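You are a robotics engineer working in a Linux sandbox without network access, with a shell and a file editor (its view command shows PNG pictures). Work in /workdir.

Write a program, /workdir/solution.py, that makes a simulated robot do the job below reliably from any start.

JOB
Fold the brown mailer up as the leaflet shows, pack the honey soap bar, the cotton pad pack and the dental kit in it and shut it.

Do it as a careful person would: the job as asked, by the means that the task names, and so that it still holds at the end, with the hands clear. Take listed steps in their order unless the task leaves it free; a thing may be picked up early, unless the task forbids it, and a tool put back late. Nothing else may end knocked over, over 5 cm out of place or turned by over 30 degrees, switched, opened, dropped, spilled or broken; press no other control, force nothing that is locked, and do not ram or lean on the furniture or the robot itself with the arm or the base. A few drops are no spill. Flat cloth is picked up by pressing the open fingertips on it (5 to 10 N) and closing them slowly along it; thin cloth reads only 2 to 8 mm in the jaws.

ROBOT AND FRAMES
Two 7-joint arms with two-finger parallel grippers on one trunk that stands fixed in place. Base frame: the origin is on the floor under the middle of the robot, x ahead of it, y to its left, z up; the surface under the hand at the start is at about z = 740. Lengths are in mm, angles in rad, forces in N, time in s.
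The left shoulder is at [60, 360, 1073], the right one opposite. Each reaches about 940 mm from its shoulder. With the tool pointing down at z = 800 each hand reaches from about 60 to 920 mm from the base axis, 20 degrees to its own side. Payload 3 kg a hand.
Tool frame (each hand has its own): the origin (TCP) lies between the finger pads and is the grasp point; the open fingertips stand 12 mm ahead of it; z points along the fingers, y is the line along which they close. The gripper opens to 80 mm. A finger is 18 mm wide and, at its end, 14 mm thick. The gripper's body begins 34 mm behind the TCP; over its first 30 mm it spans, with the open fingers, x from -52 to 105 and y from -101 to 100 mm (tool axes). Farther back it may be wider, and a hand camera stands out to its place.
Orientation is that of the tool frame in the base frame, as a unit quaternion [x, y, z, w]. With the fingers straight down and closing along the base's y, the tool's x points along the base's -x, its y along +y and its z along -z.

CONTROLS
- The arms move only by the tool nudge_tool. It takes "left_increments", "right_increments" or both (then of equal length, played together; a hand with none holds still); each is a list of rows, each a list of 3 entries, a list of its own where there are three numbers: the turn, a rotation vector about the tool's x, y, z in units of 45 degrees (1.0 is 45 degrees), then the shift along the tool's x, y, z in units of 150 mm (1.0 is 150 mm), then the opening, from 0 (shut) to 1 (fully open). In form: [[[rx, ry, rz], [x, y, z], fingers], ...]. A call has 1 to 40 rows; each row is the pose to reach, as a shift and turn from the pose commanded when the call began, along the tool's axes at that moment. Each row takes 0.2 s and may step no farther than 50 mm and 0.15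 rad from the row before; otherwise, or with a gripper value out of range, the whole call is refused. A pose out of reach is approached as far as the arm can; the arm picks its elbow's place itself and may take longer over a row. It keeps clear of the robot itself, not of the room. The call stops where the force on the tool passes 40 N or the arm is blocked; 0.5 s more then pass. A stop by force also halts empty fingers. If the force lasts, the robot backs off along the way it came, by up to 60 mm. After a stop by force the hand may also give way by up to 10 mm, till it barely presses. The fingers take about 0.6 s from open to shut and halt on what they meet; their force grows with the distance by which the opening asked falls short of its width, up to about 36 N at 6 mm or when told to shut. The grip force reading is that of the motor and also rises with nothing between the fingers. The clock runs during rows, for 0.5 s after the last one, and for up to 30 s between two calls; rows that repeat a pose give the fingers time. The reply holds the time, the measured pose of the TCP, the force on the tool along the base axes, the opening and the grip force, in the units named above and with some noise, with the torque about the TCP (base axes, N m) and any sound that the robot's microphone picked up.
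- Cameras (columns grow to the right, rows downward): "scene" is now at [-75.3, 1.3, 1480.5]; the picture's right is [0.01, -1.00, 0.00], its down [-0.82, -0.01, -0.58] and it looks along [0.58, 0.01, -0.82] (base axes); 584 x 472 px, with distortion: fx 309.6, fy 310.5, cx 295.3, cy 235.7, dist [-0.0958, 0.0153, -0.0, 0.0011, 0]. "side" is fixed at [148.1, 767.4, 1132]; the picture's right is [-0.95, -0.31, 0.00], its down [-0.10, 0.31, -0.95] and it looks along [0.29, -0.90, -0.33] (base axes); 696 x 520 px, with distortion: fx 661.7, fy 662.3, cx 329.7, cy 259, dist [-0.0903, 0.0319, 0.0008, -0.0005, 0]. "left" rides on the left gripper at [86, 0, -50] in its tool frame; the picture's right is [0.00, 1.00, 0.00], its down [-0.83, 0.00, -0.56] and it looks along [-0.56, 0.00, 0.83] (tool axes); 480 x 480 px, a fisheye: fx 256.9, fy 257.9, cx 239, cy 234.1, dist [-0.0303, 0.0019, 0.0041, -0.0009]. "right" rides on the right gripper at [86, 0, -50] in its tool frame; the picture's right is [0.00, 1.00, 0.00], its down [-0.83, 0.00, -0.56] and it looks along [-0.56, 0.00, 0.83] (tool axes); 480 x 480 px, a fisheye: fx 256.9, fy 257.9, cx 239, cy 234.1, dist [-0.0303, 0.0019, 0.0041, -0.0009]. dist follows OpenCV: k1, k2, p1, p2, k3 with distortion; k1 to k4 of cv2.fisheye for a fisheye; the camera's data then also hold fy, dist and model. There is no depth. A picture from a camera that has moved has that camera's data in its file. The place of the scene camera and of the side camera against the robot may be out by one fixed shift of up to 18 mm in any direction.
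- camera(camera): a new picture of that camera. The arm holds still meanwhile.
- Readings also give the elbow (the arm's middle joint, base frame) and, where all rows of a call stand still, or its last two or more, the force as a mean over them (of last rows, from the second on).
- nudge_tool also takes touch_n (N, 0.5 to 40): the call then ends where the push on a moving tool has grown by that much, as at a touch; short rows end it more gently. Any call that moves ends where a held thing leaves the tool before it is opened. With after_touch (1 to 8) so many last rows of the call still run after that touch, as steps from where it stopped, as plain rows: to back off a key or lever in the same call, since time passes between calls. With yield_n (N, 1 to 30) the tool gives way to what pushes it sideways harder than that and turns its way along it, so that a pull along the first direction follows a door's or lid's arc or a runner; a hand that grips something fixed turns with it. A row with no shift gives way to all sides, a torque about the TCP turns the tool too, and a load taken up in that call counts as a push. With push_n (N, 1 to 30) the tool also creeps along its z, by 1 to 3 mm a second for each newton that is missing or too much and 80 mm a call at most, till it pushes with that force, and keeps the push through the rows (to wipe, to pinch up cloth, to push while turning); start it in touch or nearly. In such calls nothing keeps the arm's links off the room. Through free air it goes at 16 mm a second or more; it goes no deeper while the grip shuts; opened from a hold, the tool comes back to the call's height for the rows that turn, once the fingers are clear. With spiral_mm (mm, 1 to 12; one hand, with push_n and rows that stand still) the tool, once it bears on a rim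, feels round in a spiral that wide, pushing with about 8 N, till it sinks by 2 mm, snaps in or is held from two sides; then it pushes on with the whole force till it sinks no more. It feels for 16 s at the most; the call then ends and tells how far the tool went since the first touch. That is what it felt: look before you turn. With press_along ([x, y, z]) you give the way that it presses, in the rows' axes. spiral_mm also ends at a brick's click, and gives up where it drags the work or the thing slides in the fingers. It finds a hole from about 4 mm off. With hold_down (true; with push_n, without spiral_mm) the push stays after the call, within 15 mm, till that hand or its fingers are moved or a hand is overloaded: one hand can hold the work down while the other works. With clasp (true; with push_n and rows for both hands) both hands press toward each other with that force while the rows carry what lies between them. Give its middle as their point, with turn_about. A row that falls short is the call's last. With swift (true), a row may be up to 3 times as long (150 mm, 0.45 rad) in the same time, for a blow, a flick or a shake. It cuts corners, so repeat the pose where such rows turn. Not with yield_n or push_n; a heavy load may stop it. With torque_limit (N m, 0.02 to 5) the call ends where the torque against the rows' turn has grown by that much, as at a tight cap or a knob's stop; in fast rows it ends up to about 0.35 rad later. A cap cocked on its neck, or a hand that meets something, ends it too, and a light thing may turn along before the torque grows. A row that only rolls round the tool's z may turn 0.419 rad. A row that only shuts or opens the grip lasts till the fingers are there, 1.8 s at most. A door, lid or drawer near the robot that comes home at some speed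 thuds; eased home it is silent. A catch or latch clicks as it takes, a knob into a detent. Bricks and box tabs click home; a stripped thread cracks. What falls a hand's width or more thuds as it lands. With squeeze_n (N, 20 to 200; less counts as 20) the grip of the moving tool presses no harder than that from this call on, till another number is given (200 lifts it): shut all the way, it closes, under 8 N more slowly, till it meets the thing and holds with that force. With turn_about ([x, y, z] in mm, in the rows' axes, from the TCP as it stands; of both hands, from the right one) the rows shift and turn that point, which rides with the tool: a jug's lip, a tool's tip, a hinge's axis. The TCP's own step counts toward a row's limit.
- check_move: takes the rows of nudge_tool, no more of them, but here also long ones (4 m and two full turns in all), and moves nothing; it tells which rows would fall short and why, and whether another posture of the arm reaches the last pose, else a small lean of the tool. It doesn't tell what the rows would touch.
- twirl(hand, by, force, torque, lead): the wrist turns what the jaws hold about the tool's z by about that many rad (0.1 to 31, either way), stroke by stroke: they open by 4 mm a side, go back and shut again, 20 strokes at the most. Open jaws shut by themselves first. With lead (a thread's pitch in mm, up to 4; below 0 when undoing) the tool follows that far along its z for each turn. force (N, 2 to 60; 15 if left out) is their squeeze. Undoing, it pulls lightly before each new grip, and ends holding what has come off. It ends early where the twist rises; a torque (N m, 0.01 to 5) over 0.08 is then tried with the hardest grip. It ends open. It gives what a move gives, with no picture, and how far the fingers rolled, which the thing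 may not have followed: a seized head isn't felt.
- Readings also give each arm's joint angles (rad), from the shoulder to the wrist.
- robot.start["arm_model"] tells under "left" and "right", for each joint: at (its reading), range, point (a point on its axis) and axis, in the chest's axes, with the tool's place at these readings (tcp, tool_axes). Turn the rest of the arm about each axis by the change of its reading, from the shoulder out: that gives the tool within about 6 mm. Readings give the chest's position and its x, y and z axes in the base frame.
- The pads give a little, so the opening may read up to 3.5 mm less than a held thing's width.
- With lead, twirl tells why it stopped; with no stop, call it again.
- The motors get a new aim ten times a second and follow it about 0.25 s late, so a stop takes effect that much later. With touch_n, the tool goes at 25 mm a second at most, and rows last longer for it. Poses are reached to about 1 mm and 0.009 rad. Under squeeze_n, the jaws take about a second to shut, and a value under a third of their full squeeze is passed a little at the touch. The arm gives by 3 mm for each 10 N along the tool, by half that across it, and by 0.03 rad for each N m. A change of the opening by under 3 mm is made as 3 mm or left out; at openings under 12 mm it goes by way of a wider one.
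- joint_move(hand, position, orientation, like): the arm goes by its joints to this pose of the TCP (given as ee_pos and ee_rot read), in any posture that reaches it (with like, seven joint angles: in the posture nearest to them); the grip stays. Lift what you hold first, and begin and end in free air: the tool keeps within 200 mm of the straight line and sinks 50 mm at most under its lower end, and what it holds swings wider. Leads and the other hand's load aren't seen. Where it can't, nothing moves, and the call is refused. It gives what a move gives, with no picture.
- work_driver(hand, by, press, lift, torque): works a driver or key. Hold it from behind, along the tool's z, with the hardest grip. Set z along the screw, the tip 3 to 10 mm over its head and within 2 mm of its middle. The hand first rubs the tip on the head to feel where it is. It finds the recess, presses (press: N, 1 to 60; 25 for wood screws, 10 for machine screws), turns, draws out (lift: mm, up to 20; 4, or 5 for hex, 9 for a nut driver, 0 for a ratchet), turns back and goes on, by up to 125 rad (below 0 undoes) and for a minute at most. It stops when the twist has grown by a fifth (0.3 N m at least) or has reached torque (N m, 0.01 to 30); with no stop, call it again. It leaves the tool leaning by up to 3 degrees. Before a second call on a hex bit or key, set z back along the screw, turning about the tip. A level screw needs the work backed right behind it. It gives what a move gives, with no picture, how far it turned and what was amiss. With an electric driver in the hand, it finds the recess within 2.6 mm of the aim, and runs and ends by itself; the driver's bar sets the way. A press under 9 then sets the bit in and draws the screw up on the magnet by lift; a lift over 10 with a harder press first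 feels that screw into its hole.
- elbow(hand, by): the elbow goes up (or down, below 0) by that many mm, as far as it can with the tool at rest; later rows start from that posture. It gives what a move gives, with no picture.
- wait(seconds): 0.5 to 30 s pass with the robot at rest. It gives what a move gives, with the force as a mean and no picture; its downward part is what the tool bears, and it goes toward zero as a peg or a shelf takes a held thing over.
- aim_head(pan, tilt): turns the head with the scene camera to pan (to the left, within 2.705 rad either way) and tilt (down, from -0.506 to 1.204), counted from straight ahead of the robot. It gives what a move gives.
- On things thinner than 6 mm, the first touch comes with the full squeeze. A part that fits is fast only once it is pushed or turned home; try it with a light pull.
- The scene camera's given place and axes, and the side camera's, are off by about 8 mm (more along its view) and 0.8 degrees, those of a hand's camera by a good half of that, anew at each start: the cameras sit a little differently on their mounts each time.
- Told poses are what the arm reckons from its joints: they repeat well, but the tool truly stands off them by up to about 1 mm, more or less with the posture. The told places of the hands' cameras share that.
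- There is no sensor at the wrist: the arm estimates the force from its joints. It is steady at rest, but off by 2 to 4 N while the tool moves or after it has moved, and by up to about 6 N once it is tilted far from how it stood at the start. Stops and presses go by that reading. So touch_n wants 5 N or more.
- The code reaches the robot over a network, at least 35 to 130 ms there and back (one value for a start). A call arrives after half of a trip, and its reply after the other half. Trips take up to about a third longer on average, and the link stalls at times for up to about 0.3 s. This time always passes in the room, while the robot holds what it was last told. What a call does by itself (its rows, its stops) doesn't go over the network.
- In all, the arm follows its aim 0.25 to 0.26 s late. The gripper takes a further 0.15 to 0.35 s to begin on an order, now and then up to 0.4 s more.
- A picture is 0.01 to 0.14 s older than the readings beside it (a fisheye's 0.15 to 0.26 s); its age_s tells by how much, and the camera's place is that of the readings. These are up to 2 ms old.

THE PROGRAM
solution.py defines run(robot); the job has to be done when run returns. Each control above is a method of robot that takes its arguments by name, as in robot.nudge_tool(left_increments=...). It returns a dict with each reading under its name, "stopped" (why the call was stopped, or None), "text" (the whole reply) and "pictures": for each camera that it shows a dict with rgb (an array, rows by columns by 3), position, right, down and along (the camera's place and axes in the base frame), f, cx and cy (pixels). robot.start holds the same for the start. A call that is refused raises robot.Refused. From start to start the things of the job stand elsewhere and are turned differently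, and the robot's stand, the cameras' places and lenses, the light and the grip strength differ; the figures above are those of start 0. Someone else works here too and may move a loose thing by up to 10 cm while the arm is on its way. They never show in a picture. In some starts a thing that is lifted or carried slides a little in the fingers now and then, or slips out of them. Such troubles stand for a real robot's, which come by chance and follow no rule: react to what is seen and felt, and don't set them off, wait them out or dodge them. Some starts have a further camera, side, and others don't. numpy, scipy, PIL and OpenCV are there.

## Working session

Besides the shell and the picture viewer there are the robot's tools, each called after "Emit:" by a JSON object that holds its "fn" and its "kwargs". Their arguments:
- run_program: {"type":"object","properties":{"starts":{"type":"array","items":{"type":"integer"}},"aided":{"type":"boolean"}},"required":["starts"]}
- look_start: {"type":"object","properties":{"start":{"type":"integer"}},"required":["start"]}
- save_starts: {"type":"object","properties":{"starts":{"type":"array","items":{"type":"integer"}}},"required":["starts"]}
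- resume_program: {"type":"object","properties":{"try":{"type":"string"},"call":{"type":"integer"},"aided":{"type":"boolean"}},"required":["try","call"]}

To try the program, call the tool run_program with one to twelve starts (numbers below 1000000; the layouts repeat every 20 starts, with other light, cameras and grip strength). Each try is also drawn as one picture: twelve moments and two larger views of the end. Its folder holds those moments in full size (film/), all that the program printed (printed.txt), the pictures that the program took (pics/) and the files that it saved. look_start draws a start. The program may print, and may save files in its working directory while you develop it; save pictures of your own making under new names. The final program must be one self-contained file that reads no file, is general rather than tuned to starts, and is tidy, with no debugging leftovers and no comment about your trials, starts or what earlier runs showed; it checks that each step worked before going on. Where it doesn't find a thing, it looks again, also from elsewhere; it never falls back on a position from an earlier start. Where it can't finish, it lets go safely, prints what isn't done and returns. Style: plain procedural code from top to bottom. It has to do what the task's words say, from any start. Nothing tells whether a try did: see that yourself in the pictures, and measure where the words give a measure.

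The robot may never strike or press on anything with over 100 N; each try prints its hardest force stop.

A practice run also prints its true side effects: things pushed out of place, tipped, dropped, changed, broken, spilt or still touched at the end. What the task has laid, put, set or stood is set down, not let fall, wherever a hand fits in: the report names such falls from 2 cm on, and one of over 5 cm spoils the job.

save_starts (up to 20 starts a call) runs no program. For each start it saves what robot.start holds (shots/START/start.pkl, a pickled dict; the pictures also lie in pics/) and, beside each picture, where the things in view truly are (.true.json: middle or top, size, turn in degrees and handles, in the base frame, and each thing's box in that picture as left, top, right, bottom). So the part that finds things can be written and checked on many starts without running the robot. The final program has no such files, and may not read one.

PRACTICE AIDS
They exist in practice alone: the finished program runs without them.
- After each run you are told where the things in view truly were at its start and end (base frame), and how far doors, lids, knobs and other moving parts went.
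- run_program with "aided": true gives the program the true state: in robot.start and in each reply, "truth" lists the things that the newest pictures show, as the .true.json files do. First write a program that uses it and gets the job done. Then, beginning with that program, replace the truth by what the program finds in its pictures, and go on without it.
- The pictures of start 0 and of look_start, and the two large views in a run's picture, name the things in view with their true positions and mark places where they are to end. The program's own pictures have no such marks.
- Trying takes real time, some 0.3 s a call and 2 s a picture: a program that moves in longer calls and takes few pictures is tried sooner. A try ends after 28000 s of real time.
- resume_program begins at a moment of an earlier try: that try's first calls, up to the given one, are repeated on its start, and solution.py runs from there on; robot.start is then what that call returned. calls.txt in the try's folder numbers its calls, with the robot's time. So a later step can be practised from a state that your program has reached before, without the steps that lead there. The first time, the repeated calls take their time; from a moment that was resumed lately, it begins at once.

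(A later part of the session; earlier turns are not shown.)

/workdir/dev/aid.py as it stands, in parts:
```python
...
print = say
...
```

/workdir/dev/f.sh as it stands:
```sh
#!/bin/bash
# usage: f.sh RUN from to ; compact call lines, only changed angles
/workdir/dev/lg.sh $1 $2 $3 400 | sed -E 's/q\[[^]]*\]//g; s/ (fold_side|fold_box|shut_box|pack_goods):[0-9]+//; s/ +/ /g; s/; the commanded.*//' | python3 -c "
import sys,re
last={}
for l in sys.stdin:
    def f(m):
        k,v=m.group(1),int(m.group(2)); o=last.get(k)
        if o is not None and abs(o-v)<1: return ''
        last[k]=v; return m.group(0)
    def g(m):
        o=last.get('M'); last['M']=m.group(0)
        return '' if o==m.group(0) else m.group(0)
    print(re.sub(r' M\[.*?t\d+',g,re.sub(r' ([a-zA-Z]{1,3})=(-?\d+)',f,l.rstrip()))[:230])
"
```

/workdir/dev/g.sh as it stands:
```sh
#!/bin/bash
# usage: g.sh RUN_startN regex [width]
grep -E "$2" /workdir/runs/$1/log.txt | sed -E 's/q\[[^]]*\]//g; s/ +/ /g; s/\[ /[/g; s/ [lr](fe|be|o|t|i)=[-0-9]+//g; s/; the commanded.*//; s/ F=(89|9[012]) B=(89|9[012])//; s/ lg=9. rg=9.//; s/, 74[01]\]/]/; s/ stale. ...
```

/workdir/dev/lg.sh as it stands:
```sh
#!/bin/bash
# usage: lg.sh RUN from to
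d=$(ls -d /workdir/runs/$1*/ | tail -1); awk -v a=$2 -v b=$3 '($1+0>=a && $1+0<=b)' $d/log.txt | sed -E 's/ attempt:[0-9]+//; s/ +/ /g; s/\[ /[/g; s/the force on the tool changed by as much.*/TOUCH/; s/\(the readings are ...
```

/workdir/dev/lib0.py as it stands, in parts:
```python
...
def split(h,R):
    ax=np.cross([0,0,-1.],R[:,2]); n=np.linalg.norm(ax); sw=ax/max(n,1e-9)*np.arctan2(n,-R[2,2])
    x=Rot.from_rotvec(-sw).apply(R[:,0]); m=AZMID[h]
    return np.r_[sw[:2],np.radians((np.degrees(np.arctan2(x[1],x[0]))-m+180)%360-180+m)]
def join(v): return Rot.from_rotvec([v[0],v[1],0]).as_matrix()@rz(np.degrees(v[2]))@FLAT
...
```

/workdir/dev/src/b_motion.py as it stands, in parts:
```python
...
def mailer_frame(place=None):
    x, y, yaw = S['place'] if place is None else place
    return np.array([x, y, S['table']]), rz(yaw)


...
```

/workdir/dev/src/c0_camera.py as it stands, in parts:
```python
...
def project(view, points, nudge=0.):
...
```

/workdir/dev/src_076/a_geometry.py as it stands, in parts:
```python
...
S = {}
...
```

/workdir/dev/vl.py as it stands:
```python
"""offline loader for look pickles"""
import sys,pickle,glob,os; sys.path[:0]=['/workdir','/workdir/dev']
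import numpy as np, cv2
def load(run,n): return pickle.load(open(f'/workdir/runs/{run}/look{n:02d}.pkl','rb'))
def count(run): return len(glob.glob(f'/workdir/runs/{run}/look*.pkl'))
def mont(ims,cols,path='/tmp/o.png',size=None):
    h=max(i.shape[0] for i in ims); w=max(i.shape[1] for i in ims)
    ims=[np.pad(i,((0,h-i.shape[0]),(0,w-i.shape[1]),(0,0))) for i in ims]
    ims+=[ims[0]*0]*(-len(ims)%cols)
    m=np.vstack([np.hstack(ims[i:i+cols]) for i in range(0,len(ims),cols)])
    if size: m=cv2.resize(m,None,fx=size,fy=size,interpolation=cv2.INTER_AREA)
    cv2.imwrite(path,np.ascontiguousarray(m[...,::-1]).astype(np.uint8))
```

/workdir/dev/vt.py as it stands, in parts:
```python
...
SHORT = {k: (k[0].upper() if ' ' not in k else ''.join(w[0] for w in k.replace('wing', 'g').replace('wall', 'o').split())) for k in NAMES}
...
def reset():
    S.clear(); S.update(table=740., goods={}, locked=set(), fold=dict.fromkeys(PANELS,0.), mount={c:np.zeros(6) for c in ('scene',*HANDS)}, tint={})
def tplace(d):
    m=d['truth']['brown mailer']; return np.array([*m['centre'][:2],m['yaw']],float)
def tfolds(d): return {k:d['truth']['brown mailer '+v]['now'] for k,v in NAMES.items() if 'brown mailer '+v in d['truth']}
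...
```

```bash
cd /workdir; ls runs/078_start76 runs/078_start76/film; ls runs/078_start76/pics | tail -32 | tr '\n' ' '; sed -n 1,60p dev/kin.py; ls dev
```

```text
runs/078_start76:
calls.txt
film
film.png
log.txt
look01.pkl
look02.pkl
look03.pkl
look04.pkl
look05.pkl
look06.pkl
look07.pkl
look08.pkl
look09.pkl
look10.pkl
look11.pkl
look12.pkl
look13.pkl
look14.pkl
look15.pkl
look16.pkl
look17.pkl
look18.pkl
look19.pkl
look20.pkl
look21.pkl
look22.pkl
look23.pkl
look24.pkl
look25.pkl
look26.pkl
look27.pkl
look28.pkl
look29.pkl
pics
printed.txt
solution.py

runs/078_start76/film:
00_0s.png
01_33s.png
02_92s.png
03_147s.png
04_235s.png
05_315s.png
06_466s.png
07_602s.png
08_681s.png
09_742s.png
10_806s.png
11_848s.png
307_right.json 307_right.png 318_scene.json 318_scene.png 319_left.json 319_left.png 320_right.json 320_right.png 331_scene.json 331_scene.png 332_left.json 332_left.png 333_right.json 333_right.png 344_scene.json 344_scene.png 345_left.json 345_left.png 346_right.json 346_right.png 356_scene.json 356_scene.png 357_left.json 357_left.png 358_right.json 358_right.png 368_scene.json 368_scene.png 369_left.json 369_left.png 370_right.json 370_right.png import numpy as np, pickle
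from scipy.spatial.transform import Rotation as Rot
M=pickle.load(open('/workdir/shots/0/start.pkl','rb'))['arm_model']
def rot(a,t):
    K=np.array([[0,-a[2],a[1]],[a[2],0,-a[0]],[-a[1],a[0],0]]); return np.eye(3)+np.sin(t)*K+(1-np.cos(t))*K@K
class Arm:
    def __init__(s,h):
        m=M[h]; s.h=h; s.at=np.array(m['at']); s.lo,s.hi=np.array(m['range']).T
        s.pt=np.array(m['point'])+[0,0,1073]; s.ax=np.array(m['axis']); s.ax/=np.linalg.norm(s.ax,axis=1)[:,None]
        s.tcp=np.array(m['tcp'])+[0,0,1073]; s.R=np.array(m['tool_axes']).T
    def fk(s,q):
        R=np.eye(3); t=np.zeros(3); P=[];A=[];T=[]
        for i in range(7):
            p=R@s.pt[i]+t; a=R@s.ax[i]; P.append(p);A.append(a)
            Q=rot(a,q[i]-s.at[i]); R=Q@R; t=Q@(t-p)+p; T.append((R,t))
        return R@s.tcp+t,R@s.R,np.array(P),np.array(A)
    def ik(s,p,R,q,it=40,pull=0.15):
        q=q.copy(); mid=(s.lo+s.hi)/2; half=(s.hi-s.lo)/2
        for k in range(it):
            x,Rx,P,A=s.fk(q); e=np.r_[(p-x)/300,Rot.from_matrix(R@Rx.T).as_rotvec()]
            J=np.vstack([np.cross(A,x-P).T/300,A.T]); Ji=J.T@np.linalg.inv(J@J.T+1e-4*np.eye(6))
            u=(q-mid)/half; g=-u**7*3-np.array([0,0,.3*q[2],0,0,0,0])
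            dq=Ji@e+(np.eye(7)-Ji@J)@g*pull*(k<it-4)
            q=np.clip(q+dq*min(1,0.3/(abs(dq).max()+1e-9)),s.lo,s.hi)
        x,Rx,_,_=s.fk(q)
        return q,np.linalg.norm(p-x)+300*Rot.from_matrix(R@Rx.T).magnitude()
    def margin(s,q): return np.minimum(q-s.lo,s.hi-q)
    def solve(s,p,R):
        best=None
        for q7 in (-2.8,-0.8,1.2):
            q=s.at.copy(); q[6]=q7
            q,e=s.ik(p,R,q)
            sc=s.margin(q).min()-e
            if best is None or sc>best[0]: best=(sc,q,e)
        return best[1:]
ARM={h:Arm(h) for h in ('left','right')}
_res.py
_x.py
aid.py
aid_truth.py
aid_vision.py
build.sh
cam.py
dry.py
exp010.py
f.sh
g.sh
geom_truth.py
hd.py
kin.py
last.sh
last2.sh
lg.sh
lib0.py
main_exp.py
mk.sh
mock.py
model.py
mont.py
prim.py
res.sh
src
src_076
sum.sh
t_arms.py
t_clear.py
t_elbow.py
t_goods.py
t_map.py
t_near.py
t_roll.py
t_shut.py
t_stress.py
t_track.py
vl.py
vt.py
x.py
```

View /workdir/runs/078_start76/film/07_602s.png

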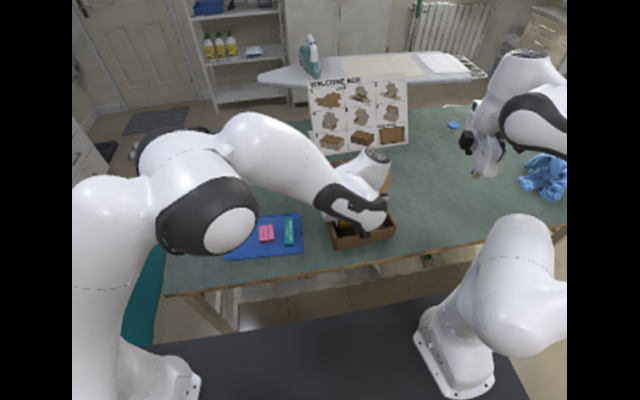

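```bash
cd /workdir; cat > dev/t_goodsplace.py <<'E'
import json,glob,re
import numpy as np
for n in range(20):
    f=glob.glob(f'/workdir/shots/{n}/**/*scene*.true.json',recursive=True)
    if not f: print(n,'none'); continue
    d=json.load(open(f[0]))
    if n==0: print(json.dumps(d)[:1200])
    break
E
python3 dev/t_goodsplace.py; cat dev/model.py | head -70
```

```text
{"time_s": 0.0, "things": [{"name": "brown mailer", "centre": [403.0, -194.0, 741.0], "size": [196.0, 115.0, 3.0], "yaw": -76.0, "tilt": 0, "foot_top_z": [740.0, 743.0], "box": [334, 226, 413, 272]}, {"name": "honey soap bar", "centre": [544.0, 147.0, 753.0], "size": [66.0, 44.0, 18.0], "yaw": 45.0, "tilt": 0, "foot_top_z": [744.0, 762.0], "box": [246, 195, 271, 218]}, {"name": "brown mailer inside", "top": [407.0, -193.0, 743.0], "size": [152.0, 88.0], "yaw": -76.0}, {"name": "cotton pad pack", "centre": [496.0, 215.0, 752.0], "size": [58.0, 46.0, 17.0], "yaw": 38.0, "tilt": 0, "foot_top_z": [744.0, 761.0], "box": [223, 207, 246, 229]}, {"name": "dental kit", "centre": [453.0, 276.0, 752.0], "size": [105.0, 28.0, 17.0], "yaw": 32.0, "tilt": 0, "foot_top_z": [744.0, 761.0], "box": [201, 214, 224, 245]}, {"name": "brown mailer lid", "centre": [576.0, -150.0, 741.0], "moves": "turns", "axis": [0.25, -0.97, 0.0], "pivot": [522.0, -164.0, 741.0], "now": -0.0, "shut_open": [90.0, 0.0], "box": [322, 186, 384, 221]}, {"name": "brown mailer right lid wing", "centre": [604.0, -258.0, 741.0], "handles": [[621.0, -278.0, 741.0]], "moves": "turns", "axis": [-0.97, -0.25, 0.0], "pivot": [596.0,
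import numpy as np, cv2
from scipy.spatial.transform import Rotation as Rot
def rot(a,d): return Rot.from_rotvec(np.asarray(a,float)*np.radians(d)).as_matrix()
def rect(x0,x1,y0,y1): return [(x0,y0),(x1,y0),(x1,y1),(x0,y1)]
PAN={'M':(None,None,None,rect(-98,98,-57.5,57.5)),
 'F':('M',(0,-57.5),(0,-1),rect(-95,95,-122.5,-57.5)),'B':('M',(0,57.5),(0,1),rect(-95,95,57.5,122.4)),
 'L':('B',(0,122.4),(0,1),rect(-87,87,122.4,234)),'T':('L',(0,234),(0,1),[(-81,234),(81,234),(81,275),(75,287),(63,292.5),(-63,292.5),(-75,287),(-81,275)])}
for s,n in ((-1,'l'),(1,'r')):
    m=lambda P,t=1:[(s*x,t*y) for x,y in P]
    ear=[(95,60),(148,60),(148,103),(123,120),(95,121)]
    PAN[n+'fe']=('F',(s*95,0),(s,0),m(ear,-1)); PAN[n+'be']=('B',(s*95,0),(s,0),m(ear))
    PAN[n+'o']=('M',(s*98.3,0),(s,0),m(rect(98.3,163.3,-58,58))); PAN[n+'t']=(n+'o',(s*163.3,0),(s,0),m(rect(163.3,170.1,-56,56)))
    PAN[n+'i']=(n+'t',(s*170.1,0),(s,0),m([(170.1,-54),(232,-51),(232,51),(170.1,54)]))
    PAN[n+'w']=('L',(s*87,0),(s,0),m([(87,125),(106,131),(123,141),(135,156),(141,173),(141,207),(87,227)]))
def frames(A):
    T={'M':(np.eye(3),np.zeros(3))}
    for k,(par,hp,u,_) in PAN.items():
        if par is None: continue
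        Q=rot(np.cross([u[0],u[1],0],[0,0,1]),A.get(k,0)); h=np.array([hp[0],hp[1],1.5]); R,t=T[par]
        T[k]=(R@Q,R@(h-Q@h)+t)
    return T
def fill(P,d=3):
    P=np.array(P,np.float32); o=[]
    for a,b in zip(P,np.roll(P,-1,0)):
        n=int(np.linalg.norm(b-a)/1.5)+1; o+=[a+(b-a)*i/n for i in range(n)]
    for x in np.arange(P[:,0].min(),P[:,0].max(),d):
        for y in np.arange(P[:,1].min(),P[:,1].max(),d):
            if cv2.pointPolygonTest(P,(float(x),float(y)),False)>0: o.append((x,y))
    o=np.array(o); return np.c_[o,np.full(len(o),1.5)]
PTS={k:fill(v[3]) for k,v in PAN.items()}
def points(A):
    return {k:PTS[k]@R.T+t for k,(R,t) in frames(A).items()}
def sbox(p,lo,hi):
    d=np.maximum(lo-p,p-hi); return np.linalg.norm(np.maximum(d,0),axis=1)+np.minimum(d.max(1),0)
def handsdf(p,g):
    o={}; z=p[:,2]; n=len(p); c=lambda *a:np.column_stack([np.broadcast_to(v,n) for v in a])
    t=np.interp(z,[-34,-5,12],[27,15,13]); w=np.interp(z,[-34,12],[10.5,9])
    o['f+']=sbox(p,c(-w,g/2,-34),c(w,g/2+t,12)); o['f-']=sbox(p,c(-w,-g/2-t,-34),c(w,-g/2,12))
    b=np.interp(z,[-80,-34],[32,20]); o['body']=sbox(p,c(-b,-101,-100),c(b,101,-34))
    o['bbox']=sbox(p,c(-52,-16,-88),c(-20,16,-50)); o['cam']=np.minimum(sbox(p,c(75,-12,-88),c(105,12,-50)),sbox(p,c(0,-12,-100),c(90,12,-80)))
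    o['wrist']=np.maximum(np.hypot(p[:,0],p[:,1])-48,np.maximum(z+100,-300-z))
    return o
TABLE=np.array([(x,y,0.) for x in range(-450,451,6) for y in range(-350,400,6)])
def clear(A,p,R,g,lim=8):
    """p,R: TCP in the box frame"""
    out=[]; Q=points(A); Q['table']=TABLE
    for k,q in Q.items():
        for part,d in handsdf((q-p)@R,g).items():
            m=d.min()-(0 if k=='table' else 1.5)
            if m<lim: out.append(f'{part}/{k} {m:.0f}')
    return ', '.join(out)
def touch(A,key,p,R,g,lo=0,hi=180):
    """least angle of one panel at which it is clear of the hand, searched down from hi"""
    for a in np.arange(hi,lo-1,-2):
        Rr,t=frames({**A,key:a})[key]
        if min(d.min() for d in handsdf((PTS[key]@Rr.T+t-p)@R,g).values())<1.5: return a+2
    return None
```

```bash
cd /workdir; cat dev/vt.py | head -70; for r in runs/07[78]_start*; do n=${r##*start}; echo -n "lay$((n%20)) ${r##*/} "; grep -E '^## LOOK.* bend the lid back' $r/log.txt | tail -1 | sed -E 's/.*(M\[[^]]*\] y-?[0-9]+).*(soap.*)/\1 \2/' | cut -c1-120; echo; done | grep . | sort -V
```

```text
"""offline vision bench: loads dev/src into a namespace"""
import sys,pickle,glob,os,time; sys.path[:0]=['/workdir','/workdir/dev']
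os.environ['OMP_NUM_THREADS']='1'; os.environ['OPENBLAS_NUM_THREADS']='1'
import numpy as np, cv2
cv2.setNumThreads(1)
from vl import *
exec(compile(''.join(open(f).read() for f in sorted(glob.glob('/workdir/dev/src/*.py'))),'src','exec'),globals())
np.set_printoptions(precision=1,suppress=True,linewidth=200)
NAMES = {'front': 'front wall', 'back': 'back wall', 'lid': 'lid', 'tuck': 'tuck flap'}
for _h in HANDS:
    NAMES.update({f'{_h} front ear': f'{_h} front ear', f'{_h} back ear': f'{_h} back ear', f'{_h} wall': f'{_h} outer wall',
                  f'{_h} top': f'{_h} wall top', f'{_h} inner': f'{_h} inner wall', f'{_h} wing': f'{_h} lid wing'})
SHORT = {k: (k[0].upper() if ' ' not in k else ''.join(w[0] for w in k.replace('wing', 'g').replace('wall', 'o').split())) for k in NAMES}
def tinted(view):
    view=dict(view)
    red, green, blue = np.moveaxis(np.log(cv2.GaussianBlur(view['rgb'].astype(np.float32), (0, 0), 0.7) + 4), 2, 0)
    view['tint'] = np.dstack([red - green, blue - green, green])
    return view
def reset():
    S.clear(); S.update(table=740., goods={}, locked=set(), fold=dict.fromkeys(PANELS,0.), mount={c:np.zeros(6) for c in ('scene',*HANDS)}, tint={})
def tplace(d):
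    m=d['truth']['brown mailer']; return np.array([*m['centre'][:2],m['yaw']],float)
def tfolds(d): return {k:d['truth']['brown mailer '+v]['now'] for k,v in NAMES.items() if 'brown mailer '+v in d['truth']}
RUNS=[os.path.basename(p) for p in sorted(glob.glob('/workdir/runs/075_*')+glob.glob('/workdir/runs/066_*'))]
def overlay(model,state,view,z=2,crop=True):
    poses=panel_poses(model,state); o,p,px,n,w=visible_edges(model,poses,view)
    im=cv2.resize(view['rgb'],None,fx=z,fy=z,interpolation=cv2.INTER_CUBIC)
    for q,k in zip(px,w): cv2.circle(im,tuple(np.int32((q*z+(z-1)/2)*16)),14,(255,255,0) if k else (255,0,0),-1,shift=4)
    if crop and len(px):
        a=np.maximum((px.min(0)-12)*z,0).astype(int); b=((px.max(0)+12)*z).astype(int); im=im[a[1]:b[1],a[0]:b[0]]
    return im
def tints(views):
    S['table tint']={}; points=map_points()
    S['table tint']['scene'] = tint_at(points[np.all(abs(points[..., :2] - (650, 0)) < (250, 550), axis=2)], views[:1])
    state,m=find_flat(MAILER,views[:1],HALF); S['place']=state[[0,1,3]]; map_table(views[0]); S['place'] = (state[:3] + rz(state[3]) @ (0, 50, 0)) * (1, 1, 0)
    bare = (np.minimum(S['inside'], S['clear']) > 20) & (abs(np.linalg.norm(points - mailer_frame()[0], axis=2) - 320) < 90)
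    for hand in HANDS: S['table tint'][hand] = tint_at(points[bare], [view for view in views if view['name'] == hand])
lay0 077_start40 
lay0 078_start60 M[429, -149, 741] y-86 soap[-287  134   13]y-49t0 pad[-358   92   12]y-56t0 kit[-422   54   12]y-62t0
lay1 077_start41 M[449, -171, 741] y-86 soap[-423  114   13]y58t0 pad[-361   58   12]y51t0 kit[-306    8   12]y45t0
lay1 078_start61 M[449, -169, 741] y-86 soap[-421  114   13]y58t0 pad[-359   58   12]y51t0 kit[-304    8   12]y45t0
lay2 077_start42 M[419, -229, 741] y-86 soap[-311  117   13]y10t0 pad[-309   34   12]y4t0 kit[-310  -41   12]y-2t0
lay2 078_start62 M[420, -230, 741] y-86 soap[-311  116   12]y10t0 pad[-310   33   11]y4t0 kit[-311  -41   11]y-2t0
lay3 077_start23 M[490, -179, 741] y-86 soap[-243  253   13]y11t0 pad[-241  169   12]y5t0 kit[-239   95   12]y-1t0
lay4 078_start64 M[439, -210, 741] y-86 soap[-330  261   13]y30t0 pad[-302  183   12]y23t0 kit[-278  113   12]y17t0
lay5 077_start25 M[439, -129, 741] y-86 soap[-387   10   12]y-21t0 pad[-344   81   11]y-27t0 kit[-307  145   11]y-33t0
lay5 078_start65 M[440, -129, 741] y-86 soap[-387    9   13]y-21t0 pad[-344   80   12]y-27t0 kit[-307  144   12]y-33t0
lay6 077_start26 
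lay6 078_start66 M[439, -130, 741] y-86 soap[-269  187   13]y-58t0 pad[-345  155   12]y-65t0 kit[-414  128   12]y-70t0
lay7 077_start27 M[440, -209, 741] y-86 soap[-433   96   13]y77t0 pad[-356   64   12]y70t0 kit[-288   35   12]y64t0
lay8 077_start28 M[441, -169, 741] y-86 soap[-314   36   13]y9t0 pad[-313  119   12]y3t0 kit[-313  193   12]y-3t0
lay9 078_start69 
lay10 078_start70 M[441, -128, 741] y-86 soap[-416  146   13]y5t0 pad[-424   64   12]y-2t0 kit[-431  -10   12]y-8t0
lay11 078_start71 M[440, -159, 741] y-86 soap[-296  240   13]y3t0 pad[-306  158   12]y-4t0 kit[-315   84   12]y-10t0
lay12 077_start32 M[439, -130, 741] y-86 soap[-352   89   12]y-12t0 pad[-384   12   11]y-19t0 kit[-412  -56   11]y-25t0
lay13 078_start73 M[440, -128, 741] y-86 soap[-339   46   13]y52t0 pad[-394  108   12]y45t0 kit[-444  162   12]y39t0
lay14 077_start34 M[439, -130, 741] y-86 soap[-380   47   13]y-32t0 pad[-324  109   12]y-38t0 kit[-275  164   12]y-44t0
lay15 078_start75 
lay16 077_start56 
lay16 078_start76 M[421, -218, 741] y-86 soap[-380   62   13]y-87t0 pad[-297   51   12]y86t0 kit[-224   42   12]y80t0
lay17 077_start37 M[441, -187, 741] y-85 soap[-344  199   13]y21t0 pad[-329  117   12]y14t0 kit[-315   44   12]y8t0
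```

```bash
cd /workdir; cat dev/src/c2_looking.py; sed -n 1,60p dev/t_elbow.py
```

```text
# ---------------------------------------------------------------- looking at the mailer

FOLD_RANGE = {'front': (0, 100), 'back': (0, 100), 'lid': (-70, 95), 'tuck': (-10, 125), 'ear': (-8, 130),
              'wall': (0, 91), 'top': (-5, 105), 'inner': (-5, 115), 'wing': (-8, 130)}


def mailer_state(folds):
    x, y, yaw = S['place']
    return np.array([x, y, S['table'] + HALF, yaw, 0, 0, *(folds[name] for name in FOLDS)], float)


def shift_to_fit(state, views, steps):
    """Slide and turn the mailer's model, step by step, to where it covers most card."""
    best = coverage(MAILER, panel_poses(MAILER, state), views)
    for step in steps:
        for _ in range(12):
            others = [state + sign * step * size * np.eye(len(state))[index]
                      for index, size in ((0, 1), (1, 1), (3, 0.4)) for sign in (-1, 1)]
            scores = [coverage(MAILER, panel_poses(MAILER, other), views) for other in others]
            if max(scores) <= best:
                break
            state, best = others[np.argmax(scores)], max(scores)
    return state, best


def fit_mailer(views, outcomes):
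    """Fit the mailer's place and folds, starting from what the last step may have made of them, or nothing."""
    guesses = [mailer_state({**S['fold'], **outcome}) for outcome in (*outcomes, {})]
    state, _ = max((shift_to_fit(guess, views, (24, 8, 3)) for guess in guesses), key=lambda fit: fit[1])
    likely = state.copy()
    hidden = [f'{hand} {part}' for hand in S['locked'] for part in ('front ear', 'back ear', 'top', 'inner')]
    leeway = np.array([20, 20, 0.01, 10, 0.01, 0.01] + [0.01 if name in hidden else 8 for name in FOLDS])
    limits = np.array([FOLD_RANGE[name.split()[-1]] for name in FOLDS])
    for reaches in ((8, 5, 3), (5, 3, 3, 2)):
        for index, (name, (low, high)) in enumerate(zip(FOLDS, limits), 6):
            angles = state[index] + 7 * np.arange(np.ceil((low - state[index]) / 7), (high - state[index]) / 7)
            state[index] = 90 if name in hidden else scan_fold(state, index, [state[index], *angles], likely[index], views)
        state, found = refine(MAILER, state, leeway, views, reaches)
        state[6:] = np.clip(state[6:], *limits.T)
    return state, found


def views_from(vantage):
    try:
        move({hand: parked(hand, vantage) for hand in HANDS})
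    except Stopped:
        withdraw()
    return [shoot(camera) for camera in ('scene', *HANDS)]


def look(outcomes=()):
    """Bring the mailer's place and folds up to date, looking from elsewhere where the model fits badly."""
    for vantage in VANTAGES:
        S['views'] = views_from(vantage)
        state, found = fit_mailer(S['views'], outcomes)
        if found > 0.55:
            S['place'] = state[[0, 1, 3]]
            S['fold'].update(zip(FOLDS, state[6:]))
        if found > 0.8:
            return
    if found <= 0.65:
        raise Unfinished('make out the mailer')


def tint_at(points, views):
    """The commonest tint at these points; in a hand's camera, only above its own fingers."""
    tints = []
    for view in views:
        pixels = project(view, points)
        tints.append(sample(view['tint'], pixels[(pixels[:, 1] < 280) | (view['name'] == 'scene')]))
    return commonest(np.vstack(tints))


def survey():
    """Find the flat mailer, learn from it how the cameras sit on their mounts, and map the table."""
    points, leeway = map_points(), np.array([30, 30, 2, 10] + [0.01] * (2 + len(FOLDS)))
    for head in (None, (0., 0.9), (-0.45, 0.9), (0.45, 0.9)):
        move({hand: (np.array([420, -SIDE[hand] * 440, 1050.]), parked(hand)[1], 80) for hand in HANDS})
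        if head:
            S['robot'].aim_head(pan=head[0], tilt=head[1])
        S['mount'], S['table tint'] = {camera: np.zeros(6) for camera in ('scene', *HANDS)}, {}
        views = [shoot('scene')]
        S['table tint']['scene'] = tint_at(points[np.all(abs(points[..., :2] - (650, 0)) < (250, 550), axis=2)], views)
        state, match = find_flat(MAILER, views, HALF)
        if match < 0.4:
            continue
        S['place'] = state[[0, 1, 3]]
        map_table(views[0])
        S['place'] = (state[:3] + rz(state[3]) @ (0, 50, 0)) * (1, 1, 0)
        for vantage in SURVEY_VANTAGES:
            move({hand: parked(hand, vantage) for hand in HANDS})
            views += [shoot(hand) for hand in HANDS]
        bare = (np.minimum(S['inside'], S['clear']) > 20) & (abs(np.linalg.norm(points - mailer_frame()[0], axis=2) - 320) < 90)
        for hand in HANDS:
            S['table tint'][hand] = tint_at(points[bare], [view for view in views if view['name'] == hand])
        state, _ = shift_to_fit(state, views[1:], (24, 8, 3))
        state, found = refine(MAILER, state, leeway, views, (12, 8, 5, 3, 3, 2, 2, 2), calibrate=True)
        if found > 0.7:
            S['place'], S['table'] = state[[0, 1, 3]], state[2] - HALF
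            return map_table(views[0])
    raise Unfinished('find the mailer')


# ---------------------------------------------------------------- looking for the goods

def find_good(name, views, expected=None):
    """Fit one of the goods, lying flat or on its long side. The tray's rim and shade hide its lowest 4 mm."""
    length, breadth, height = GOODS[name]
    guesses = [(expected['model'], expected['state'], expected['width'], 0.1)] if expected else []
    for across, up, favour in ((breadth, height, 0.), (height, breadth, -0.2)):
        model = good_model(name, length, across, up - 4)
        state, match = find_flat(model, views, 8 + model['half'], S['inside'] > 10)
        if match > (0.17 if len(views) > 1 else 0.35):
            guesses += [(model, state + (0, 0, 0, turn, 0, 0), across if name == KIT else length, favour)
                        for turn in (0, 90)]
    good, best = None, 0.15
    for model, guess, grip, favour in guesses:
        state, found = refine(model, guess, np.array([10, 10, 0.7, 10, 0.01, 0.01]), views, (12, 8, 5, 3, 2))
        if found + favour > best:
            good = {'model': model, 'state': state, 'top': state[:3] + model['half'] * Z, 'width': grip}
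            best = found + favour
    return good


def seek_good(name):
    for vantage in (None, *VANTAGES[1:], VANTAGES[0]):
        if vantage:
            S['views'] = views_from(vantage)
        for views in (S['views'], *([view] for view in S['views'])):
            good = find_good(name, views)
            if good:
                return good
    raise Unfinished(f'find the {name}')
import sys; sys.path.insert(0,'/workdir/dev')
from dry import *
from kin import *
def swivel(a,q):
    x,R,P,A=a.fk(q); n=P[4]-P[0]; n/=np.linalg.norm(n); e=P[3]-P[0]; up=np.array([0,0,1.])-n*n[2]; up/=np.linalg.norm(up)
    return np.degrees(np.arctan2(e@np.cross(n,up),e@up))*(1 if a.h=='right' else -1)
def ik(a,p,R,q,psi=None):
    for k in range(8):
        x,Rx,P,A=a.fk(q); e=np.r_[(p-x)/300,Rot.from_matrix(R@Rx.T).as_rotvec()]
        J=np.vstack([np.cross(A,x-P).T/300,A.T]); Ji=J.T@np.linalg.inv(J@J.T+1e-4*np.eye(6)); dq=Ji@e
        if psi is not None:
            n=np.linalg.svd(J)[2][-1]; s0=swivel(a,q); d=(swivel(a,q+1e-3*n)-s0)/1e-3
            dq=dq+n*np.clip((psi-s0)*d/(d*d+25),-.2,.2)
        q=q+dq*min(1,0.3/(abs(dq).max()+1e-9))
        if abs(dq).max()<0.1 and psi is None: break
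    return q
if __name__=='__main__':
  if sys.argv[1]=='val':
    S.update(table=800.,place=np.array([490,-170,-86.])); S['aim']={h:G['parked'](h) for h in G['HANDS']}
    q=np.array([1.09,-0.93,-1.0,2.44,-0.76,1.4,-0.71]); a=ARM['right']
    for p in (G['inner_finger']('right',134,-85,32),G['rear_finger']('right',139,85,40,28),G['inner_finger']('right',168,70,36,24),G['pinch'](G['wall_grip']('right'),78,56),G['parked']('right')):
        for r in G['rows_through']({'right':[p]},20)['right']: q=ik(a,*r[:2],q)
        S['aim']['right']=p; print(np.round(q,2))
    sys.exit()
  h=sys.argv[1]; a=ARM[h]
  for case in map(int,sys.argv[2].split(',')):
   rec=play(*CASES[case])
   for psi in map(float,sys.argv[3:]):
    out={}; last=None; text=''
    for r in rec:
        if r[0]!=last:
            last=r[0]; q=a.at.copy() if psi==0 else np.array({'left':[-.9,.8,1.7,2.2,-.9,1.2,.2],'right':[1.1,-.9,-1,2.4,-.8,1.4,-.7]}[h])
            for _ in range(6): q=ik(a,*r[2][h][:2],q,psi)
            if not out: text=f'{h} case {case} psi {psi} {np.round(q,2)}'
        if h not in r[5]: continue
        q=ik(a,*r[2][h][:2],q); out.setdefault(r[0],[]).append(q)
    for k,v in out.items():
        v=np.array(v); lo,hi=v.min(0),v.max(0); el=np.array([a.fk(q)[2][3] for q in v[::4]])
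        bad=[f'q{j+1}!{lo[j]:.1f}..{hi[j]:.1f}' for j in range(7) if lo[j]<a.lo[j]+.1 or hi[j]>a.hi[j]-.1]
        if len(v)>30: text+=f" | {k.replace('fold_','')[:12]} {lo[5]:.2f} {' '.join(bad)}"+(f" z{el[:,2].min():.0f}" if el[:,2].min()<1080 else '')
    print(text)
```

```bash
cd /workdir; cat dev/t_roll.py | head -30; grep -n 'clamp_ears' runs/078_start69/log.txt | head -3 | cut -c1-60; dev/f.sh 078_start69 131 165
```

```text
import glob,re,sys
for f in sorted(sum((glob.glob(f'/workdir/runs/{r}_*/log.txt') for r in sys.argv[1:]),[])):
    L=[l for l in open(f) if not l.startswith(('##','good'))]
    for side in 'rl':
        idx=[i for i,l in enumerate(L) if 'roll_side' in l and re.search(r'\|%s \[ *%s1(0|1)\d +-?\d+ +\d\d?\]'%(side,'-' if side=='l' else ''),l)]
        if not idx: continue
        i=idx[0]; g=lambda l,k:(re.search(r' %s=(-?\d+)'%k,l) or [0,'0'])[1]
        n=0; j=i
        while j<len(L) and 'click' not in L[j] and 'views_from' not in L[j]: j+=1
        Fo=re.search(r'\|%s \[[^]]*\] F\[([^]]*)\]'%side,L[i])[1].split()
        print(f.split('/')[-2][1:].replace('_start',':'),side,'pre',g(L[i-1],side+'o'),'| F',g(L[i],'F'),'B',g(L[i],'B'),'t',g(L[i],side+'t'),'i',g(L[i],side+'i'),'f',','.join(Fo),'| t',g(L[i+1],side+'t'),'i',g(L[i+1],side+'i'),'| n',j-i,'ok' if j<len(L) and 'click' in L[j] else 'FAIL',end='   ' if side=='r' else '\n')
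112:132 t391 clamp_ears:1092 fold_side:1186 |l [-100   27   
113:133 t392 clamp_ears:1093 fold_side:1186 |l [-99  28  21]
114:134 t397 clamp_ears:1094 fold_side:1186 |l [-100   -1   
131 t386 press_wall:837 |r [67 -59 37] F[1 -1 14] w2.8 F=91 B=68 lfe=93 lbe=93 rfe=92 rbe=93 ro=30 M[493, -192, 741] y-86 t0
132 t391 clamp_ears:1092 |l [-100 27 28] F[1 1 -1] w40 |r [67 -59 37] F[2 -1 15] w2.8
133 t392 clamp_ears:1093 |l [-99 28 21] F[1 -2 6] w40 |r [67 -59 37] F[1 -1 14] w2.8 lbe=95
134 t397 clamp_ears:1094 |l [-100 -1 8] F[2 1 6] w40 |r [67 -59 37] F[1 -1 14] w2.8 B=92 lbe=94
135 t399 clamp_ears:1095 |l [-99 -1 8] F[3 -2 6] w3.1 |r [67 -59 37] F[1 -1 14] w2.8 lfe=85 lbe=85
136 t402 release_wall:842 |l [-98 0 9] F[3 -1 8] w2.9 |r [67 -82 113] F[1 -1 0] w56 F=88 B=91 lfe=87 lbe=87 M[494, -191, 742] y-86 t0
137 t407 roll_side:1121 raise_side:1143 |l [-98 0 9] F[3 -1 8] w2.9 |r [254 -9 55] F[2 1 1] w52 lbe=88 M[495, -190, 741] y-86 t0
138 t412 roll_side:1122 raise_side:1143 |l [-99 0 8] F[1 -1 7] w2.8 |r [154 -10 96] F[3 2 0] w80 lfe=90 lbe=90 ro=82 rt=7 ri=6 M[494, -187, 742] y-86 t0
139 t418 roll_side:1127 raise_side:1143 |l [-100 0 8] F[1 -1 8] w2.8 |r [107 -10 17] F[2 0 4] w80 lfe=91 lbe=91 ro=90 rt=70 ri=87 M[494, -186, 741] y-86 t0
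140 t419 roll_side:1128 raise_side:1143 |l [-98 0 8] F[3 -1 8] w2.9 |r [96 -9 21] F[4 1 4] w28 lfe=88 lbe=88 rfe=90 rbe=90 ri=106 M[494, -190, 741] y-86 t0
141 t422 lock_side:1149 |l [-98 0 8] F[4 -1 8] w2.9 |r [94 -29 28] F[-2 0 2] w24 ro=89 rt=65 ri=105 M[492, -190, 742] y-87 t0
142 t425 lock_side:1151 |l [-98 -1 9] F[5 -4 6] w3.0 |r [94 -29 28] F[-1 2 1] w9.1 lfe=87 lbe=87 ro=90 rt=66 ri=114 M[492, -191, 742] y-87 t0
143 t426 lock_side:1157 |l [-98 -1 8] F[4 -3 9] w2.9 |r [95 -30 28] F[-1 0 1] w14.3 lfe=88 rt=65 ri=112 M[493, -191, 742] y-87 t0
144 t429 lock_side:1158 |l [-98 -1 9] F[5 -3 5] w2.9 |r [94 -29 28] F[-3 1 1] w9.1 lfe=87 ri=115 M[493, -191, 741] y-86 t0
145 t433 lock_side:1159 |l [-98 -1 9] F[4 -2 5] w2.9 |r [94 -29 27] F[-2 1 5] w9.1 rt=66 ri=114
146 t434 lock_side:1160 |l [-98 -1 9] F[5 -2 6] w2.9 |r [95 -30 27] F[0 1 3] w13.3 ri=112
147 t437 lock_side:1161 |l [-98 -1 9] F[4 -2 9] w2.9 |r [94 -30 27] F[0 2 0] w13.3 rt=68 ri=109 M[493, -191, 742] y-86 t0
148 t439 lock_side:1157 |l [-98 0 9] F[3 0 7] w2.9 |r [94 -30 27] F[-1 2 -1] w13.4 lfe=88 lbe=88 M[494, -190, 742] y-86 t0
149 t442 lock_side:1158 |l [-98 0 9] F[4 -1 8] w2.9 |r [94 -30 27] F[0 1 0] w9.2 ri=112 M[494, -191, 742] y-86 t0
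150 t446 lock_side:1159 |l [-98 0 9] F[4 0 8] w2.9 |r [94 -30 27] F[-2 0 4] w9.2 M[494, -191, 741] y-86 t0
151 t447 lock_side:1160 |l [-98 0 9] F[4 0 8] w2.9 |r [95 -30 26] F[1 1 1] w13.3 ri=111
152 t450 lock_side:1161 |l [-98 0 9] F[4 1 8] w2.9 |r [94 -30 27] F[0 1 0] w13.4 rt=69 ri=109 M[494, -191, 742] y-86 t0
153 t451 lock_side:1157 |l [-98 0 8] F[5 1 8] w2.9 |r [95 -30 27] F[1 1 1] w13.4 rt=68 ri=110 M[494, -190, 742] y-86 t0
154 t454 lock_side:1158 |l [-98 0 8] F[3 0 10] w2.9 |r [94 -30 28] F[0 1 2] w9.1 lfe=87 ri=112 M[495, -190, 742] y-86 t0
155 t458 lock_side:1159 |l [-98 0 8] F[5 0 6] w2.9 |r [94 -29 27] F[-2 -1 9] w9.1 M[495, -190, 741] y-86 t0
156 t459 lock_side:1160 |l [-98 0 8] F[5 0 7] w2.9 |r [95 -30 27] F[-1 1 4] w13.3 ri=110
157 t462 lock_side:1161 |l [-98 0 8] F[3 -3 8] w2.9 |r [95 -30 27] F[-1 1 0] w13.4 lfe=88 rt=69 M[495, -190, 742] y-86 t0
158 t464 lock_side:1157 |l [-98 0 8] F[6 -2 7] w2.9 |r [95 -30 28] F[-1 1 0] w13.4 rt=68 M[495, -190, 742] y-85 t0
159 t466 lock_side:1158 |l [-98 0 8] F[6 1 6] w2.9 |r [94 -30 27] F[-2 0 1] w9.2 rt=67 ri=113
160 t470 lock_side:1159 |l [-99 0 8] F[4 1 9] w2.9 |r [94 -29 27] F[-3 -2 5] w9.2 lfe=87 rt=68 ri=112 M[495, -190, 741] y-85 t0
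161 t471 lock_side:1160 |l [-98 0 8] F[5 0 7] w2.9 |r [95 -29 27] F[1 0 3] w13.4 rt=67 ri=111
162 t474 lock_side:1161 |l [-98 0 8] F[3 0 8] w2.9 |r [95 -30 27] F[0 1 0] w13.5 lfe=88 rt=69 ri=109 M[495, -190, 742] y-85 t0
163 t476 lock_side:1157 |l [-98 0 8] F[3 2 8] w2.9 |r [95 -30 27] F[0 1 1] w13.4 rt=68 ri=110
164 t478 lock_side:1158 |l [-98 0 8] F[4 -1 6] w2.9 |r [94 -30 27] F[-1 0 1] w9.2 lfe=87 ri=112
165 t482 lock_side:1159 |l [-98 0 8] F[4 0 8] w2.9 |r [94 -30 27] F[0 -1 5] w9.2 M[496, -190, 741] y-85 t0
```

```bash
cd /workdir; cat > dev/t_lock.py <<'E'
import glob,re,sys
for f in sorted(sum((glob.glob(f'/workdir/runs/{r}_*/log.txt') for r in sys.argv[1:]),[])):
    L=[l for l in open(f) if not l.startswith(('##','good'))]
    g=lambda l,k:(re.search(r' %s=(-?\d+)'%k,l) or [0,'0'])[1]
    for side in 'r':
        idx=[i for i,l in enumerate(L) if 'roll_side' in l and re.search(r'\|%s \[ *%s1(0|1)\d +-?\d+ +\d\d?\]'%(side,'-' if side=='l' else ''),l)]
        if not idx: continue
        i=idx[0]; out=[]; j=i
        while j<len(L) and 'views_from' not in L[j] and j<i+9:
            w=re.search(r'\|%s \[[^]]*\] F\[[^]]*\] w([\d.]+)'%side,L[j])
            out.append(f"{w[1] if w else ''}:{g(L[j],side+'t')}/{g(L[j],side+'i')}"+('*' if 'click' in L[j] else ''))
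            j+=1
        n=next((k-i for k in range(i,len(L)) if 'click' in L[k]),-1)
        print(f.split('/')[-2][1:].replace('_start',':'),f"F{g(L[i],'F')} B{g(L[i],'B')} e{g(L[i-1],side+'fe')},{g(L[i-1],side+'be')}",' '.join(out),n)
E
python3 dev/t_lock.py 075 077 078
```

```text
75:20 F88 B91 e92,93 80:98/58 29:94/68 25:95/67 9.0:70/110 14.3:69/109 9.2:70/110 9.5:80/100* 13.4:80/99 13.4:89/90 6
75:21 F89 B90 e92,94 80:98/58 29:95/67 26:96/66 9.4:76/104 14.4:78/101 9.4:79/101 9.6:80/100* 12.8:80/99 12.6:90/89 6
75:24 F89 B88 e91,94 80:98/57 29:86/80 23:88/77 9.4:76/104 14.3:77/102 9.4:79/101 9.4:81/100* 13.3:80/99 13.3:90/89 6
75:29 F84 B90 e93,94 80:92/63 29:86/80 25:87/78 9.1:70/110 14.1:69/109 9.1:70/110 9.5:80/100* 13.7:80/100 13.3:88/91 6
75:31 F88 B91 e93,94 80:98/57 29:94/69 26:96/65 9.2:71/109 14.2:69/109 9.2:70/110 9.5:81/99* 13.5:81/98 13.5:88/91 6
75:33 F88 B91 e92,93 80:98/58 28:94/69 25:93/69 9.2:72/109 14.2:76/103 9.2:80/100* 9.2:81/100 13.5:81/99 13.5:90/90 5
75:35 F87 B90 e92,92 80:98/58 29:91/73 24:92/72 9.1:70/110 14.4:71/103 9.4:69/111 9.6:81/99* 13.4:81/98 13.4:88/91 6
75:36 F90 B87 e92,93 80:98/58 29:95/68 24:97/64 20:87/78 26:81/82 14.8:73/98 20:80/87 10.1:69/110 13.8:80/99 9
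75:39 F88 B90 e92,93 80:98/55 28:92/72 25:94/69 9.4:73/107 14.3:76/103 9.4:78/102 9.4:81/100* 13.6:81/99 13.6:90/90 6
77:23 F89 B90 e90,94 80:98/59 30:92/72 24:92/71 14.0:72/100 19:69/109 9.4:69/111 14.4:71/104 9.4:70/110 9.8:80/100* 8
77:25 F90 B86 e92,93 80:97/59 30:97/65 25:98/64 18:80/88 22:79/101 9.8:80/100 13.8:80/99* 10.0:81/100 10.2:81/99 6
77:27 F88 B91 e92,92 80:98/59 28:94/69 26:97/64 17:77/92 21:79/100 9.4:80/100* 14.4:80/99 9.4:81/99 9.4:82/98 5
77:28 F88 B90 e93,94 80:98/60 29:89/76 26:90/74 9.0:69/111 14.3:71/104 9.2:70/110 9.5:81/100* 13.4:81/99 13.4:89/90 6
77:32 F88 B91 e93,94 80:98/58 29:97/64 25:97/64 17:78/90 23:77/89 9.3:71/109 14.2:69/109 9.3:71/110 9.8:80/101* 8
77:34 F88 B91 e93,93 80:98/58 29:95/67 25:98/64 9.1:70/110 14.2:69/109 9.1:70/110 9.4:81/99* 13.4:81/98 13.4:89/91 6
77:37 F88 B89 e92,94 80:98/61 28:88/77 26:91/73 9.2:75/106 14.2:76/103 9.3:78/102 9.3:81/100* 13.4:81/99 13.4:90/89 6
77:41 F90 B87 e92,94 80:98/59 28:92/72 25:93/71 9.4:72/108 14.4:76/103 9.7:78/102 9.7:81/100* 12.8:81/99 12.8:89/90 6
77:42 F89 B87 e93,94 80:98/58 29:90/74 24:91/73 18:80/88 24:77/87 9.7:75/105 13.7:77/102 9.7:78/102 9.9:81/99* 8
78:60 F88 B90 e92,92 80:98/59 29:85/82 24:86/80 9.2:74/106 14.3:76/103 9.4:78/102 9.4:80/100* 13.4:80/99 13.4:90/90 6
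78:61 F88 B90 e91,94 80:98/58 29:96/66 23:97/65 9.1:71/109 9.1:71/109 33:69/109 33:69/109 33:69/109 33:69/109 27
78:62 F88 B90 e93,93 80:98/60 28:98/64 25:98/63 18:82/85 22:70/109 9.2:77/104 14.3:78/101 9.5:79/101 9.4:80/100* 8
78:64 F85 B90 e93,94 80:94/57 29:82/85 24:87/79 13.5:71/102 18:69/109 9.2:70/110 14.9:72/102 9.2:70/110 9.2:80/100* 8
78:65 F89 B91 e92,94 80:98/59 29:96/66 24:98/64 18:82/84 23:70/109 9.3:71/110 14.2:70/109 9.3:71/109 9.6:80/100* 8
78:66 F86 B91 e94,93 80:98/59 29:93/70 24:97/64 18:81/85 24:69/109 9.4:70/110 14.0:69/109 9.4:70/110 9.4:81/100* 8
78:69 F88 B91 e92,93 80:70/87 28:70/106 24:65/105 9.1:66/114 14.3:65/112 9.1:65/115 9.1:66/114 13.3:66/112 13.3:68/109 -1
78:70 F84 B90 e91,92 80:91/65 28:91/73 25:92/71 18:81/86 23:81/82 14.0:71/101 19:69/109 9.4:70/110 14.4:70/109 10
78:71 F84 B90 e94,92 80:92/65 29:89/76 25:89/76 15:74/97 20:77/90 9.3:70/110 14.3:69/109 9.3:69/111 9.3:80/101* 8
78:73 F88 B91 e92,93 80:98/60 29:92/71 26:92/71 9.1:70/110 14.1:69/109 9.1:70/110 9.4:80/100* 13.4:80/99 13.4:88/91 6
78:75 F89 B91 e92,93 80:98/59 28:97/64 24:98/64 17:79/88 22:81/84 9.1:70/110 14.1:69/109 9.1:71/109 9.5:80/100* 8
78:76 F86 B90 e93,93 80:98/58 29:90/74 24:92/72 16:75/95 21:78/88 9.2:70/110 14.3:69/109 9.2:70/110 9.4:80/100* 8
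```

```bash
cd /workdir; dev/g.sh 078_start69 '^##' 150 | sed -n 8,14p; cat > dev/t_pic.py <<'E'
import sys; sys.path.insert(0,'/workdir/dev')
from vt import *
run,k=sys.argv[1],int(sys.argv[2]); pt=np.array(eval(sys.argv[3]),float); half=int(sys.argv[4]) if len(sys.argv)>4 else 60
d=pickle.load(open(f'/workdir/runs/{run}/look{k:02d}.pkl','rb'))
print(d.keys(),d['call'],d['what']); print({SHORT[k]:v for k,v in tfolds(d).items()})
reset(); S.update(d['S']); S['place']=tplace(d); o,R=mailer_frame()
ims=[]
for v in d['views'] if 'views' in d else d['S']['views']:
    px=project(v,(o+R@pt)[None])[0]; a=np.clip(np.int32(px)-half,0,None)
    im=v['rgb'][a[1]:a[1]+2*half,a[0]:a[0]+2*half]
    ims.append(cv2.resize(im,(480,480),interpolation=cv2.INTER_CUBIC))
cv2.imwrite('/workdir/pics/zoom.png',np.hstack(ims)[...,::-1])
E
python3 dev/t_pic.py 078_start69 9 '(95,0,55)' 70
```

```text
## LOOK8 c127 t372 crease the right side: F=68 B=68 M[494, -191] y-86 t0 err[0.6 0.7]y-0.4 q 0.95 
## LOOK9 c193 t545 lock the right side: F=87 B=91 M[497, -189] y-85 t0 err[0.3 0.5]y0.1 q 0.94 
## LOOK10 c261 t716 lock the right side: F=64 B=85 M[492, -138] y-89 t0 err[-0.1 1. ]y-0.1 rt+8 q 0.95 
## LOOK11 c270 t736 move the mailer: F=68 B=70 M[490, -189] y-86 t0 err[0.5 0.4]y0.1 ri-8 q 0.95 
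## LOOK12 c338 t909 lock the right side: F=70 B=77 M[488, -135] y-86 t0 err[0.1 0.8]y-0.4 q 0.93 
## Not done: lock the right side, and the steps after it.
dict_keys(['what', 'call', 'truth', 'fresh', 'views', 'S']) 193 lock the right side
{'F': 87.4, 'B': 91.0, 'L': -0.7, 'T': 0.0, 'lfe': 86.7, 'lbe': 87.5, 'lo': 0.4, 'lt': -0.0, 'li': -0.0, 'lg': -0.7, 'rfe': 89.6, 'rbe': 89.1, 'ro': 51.4, 'rt': 40.9, 'ri': 67.9, 'rg': -1.4}
```

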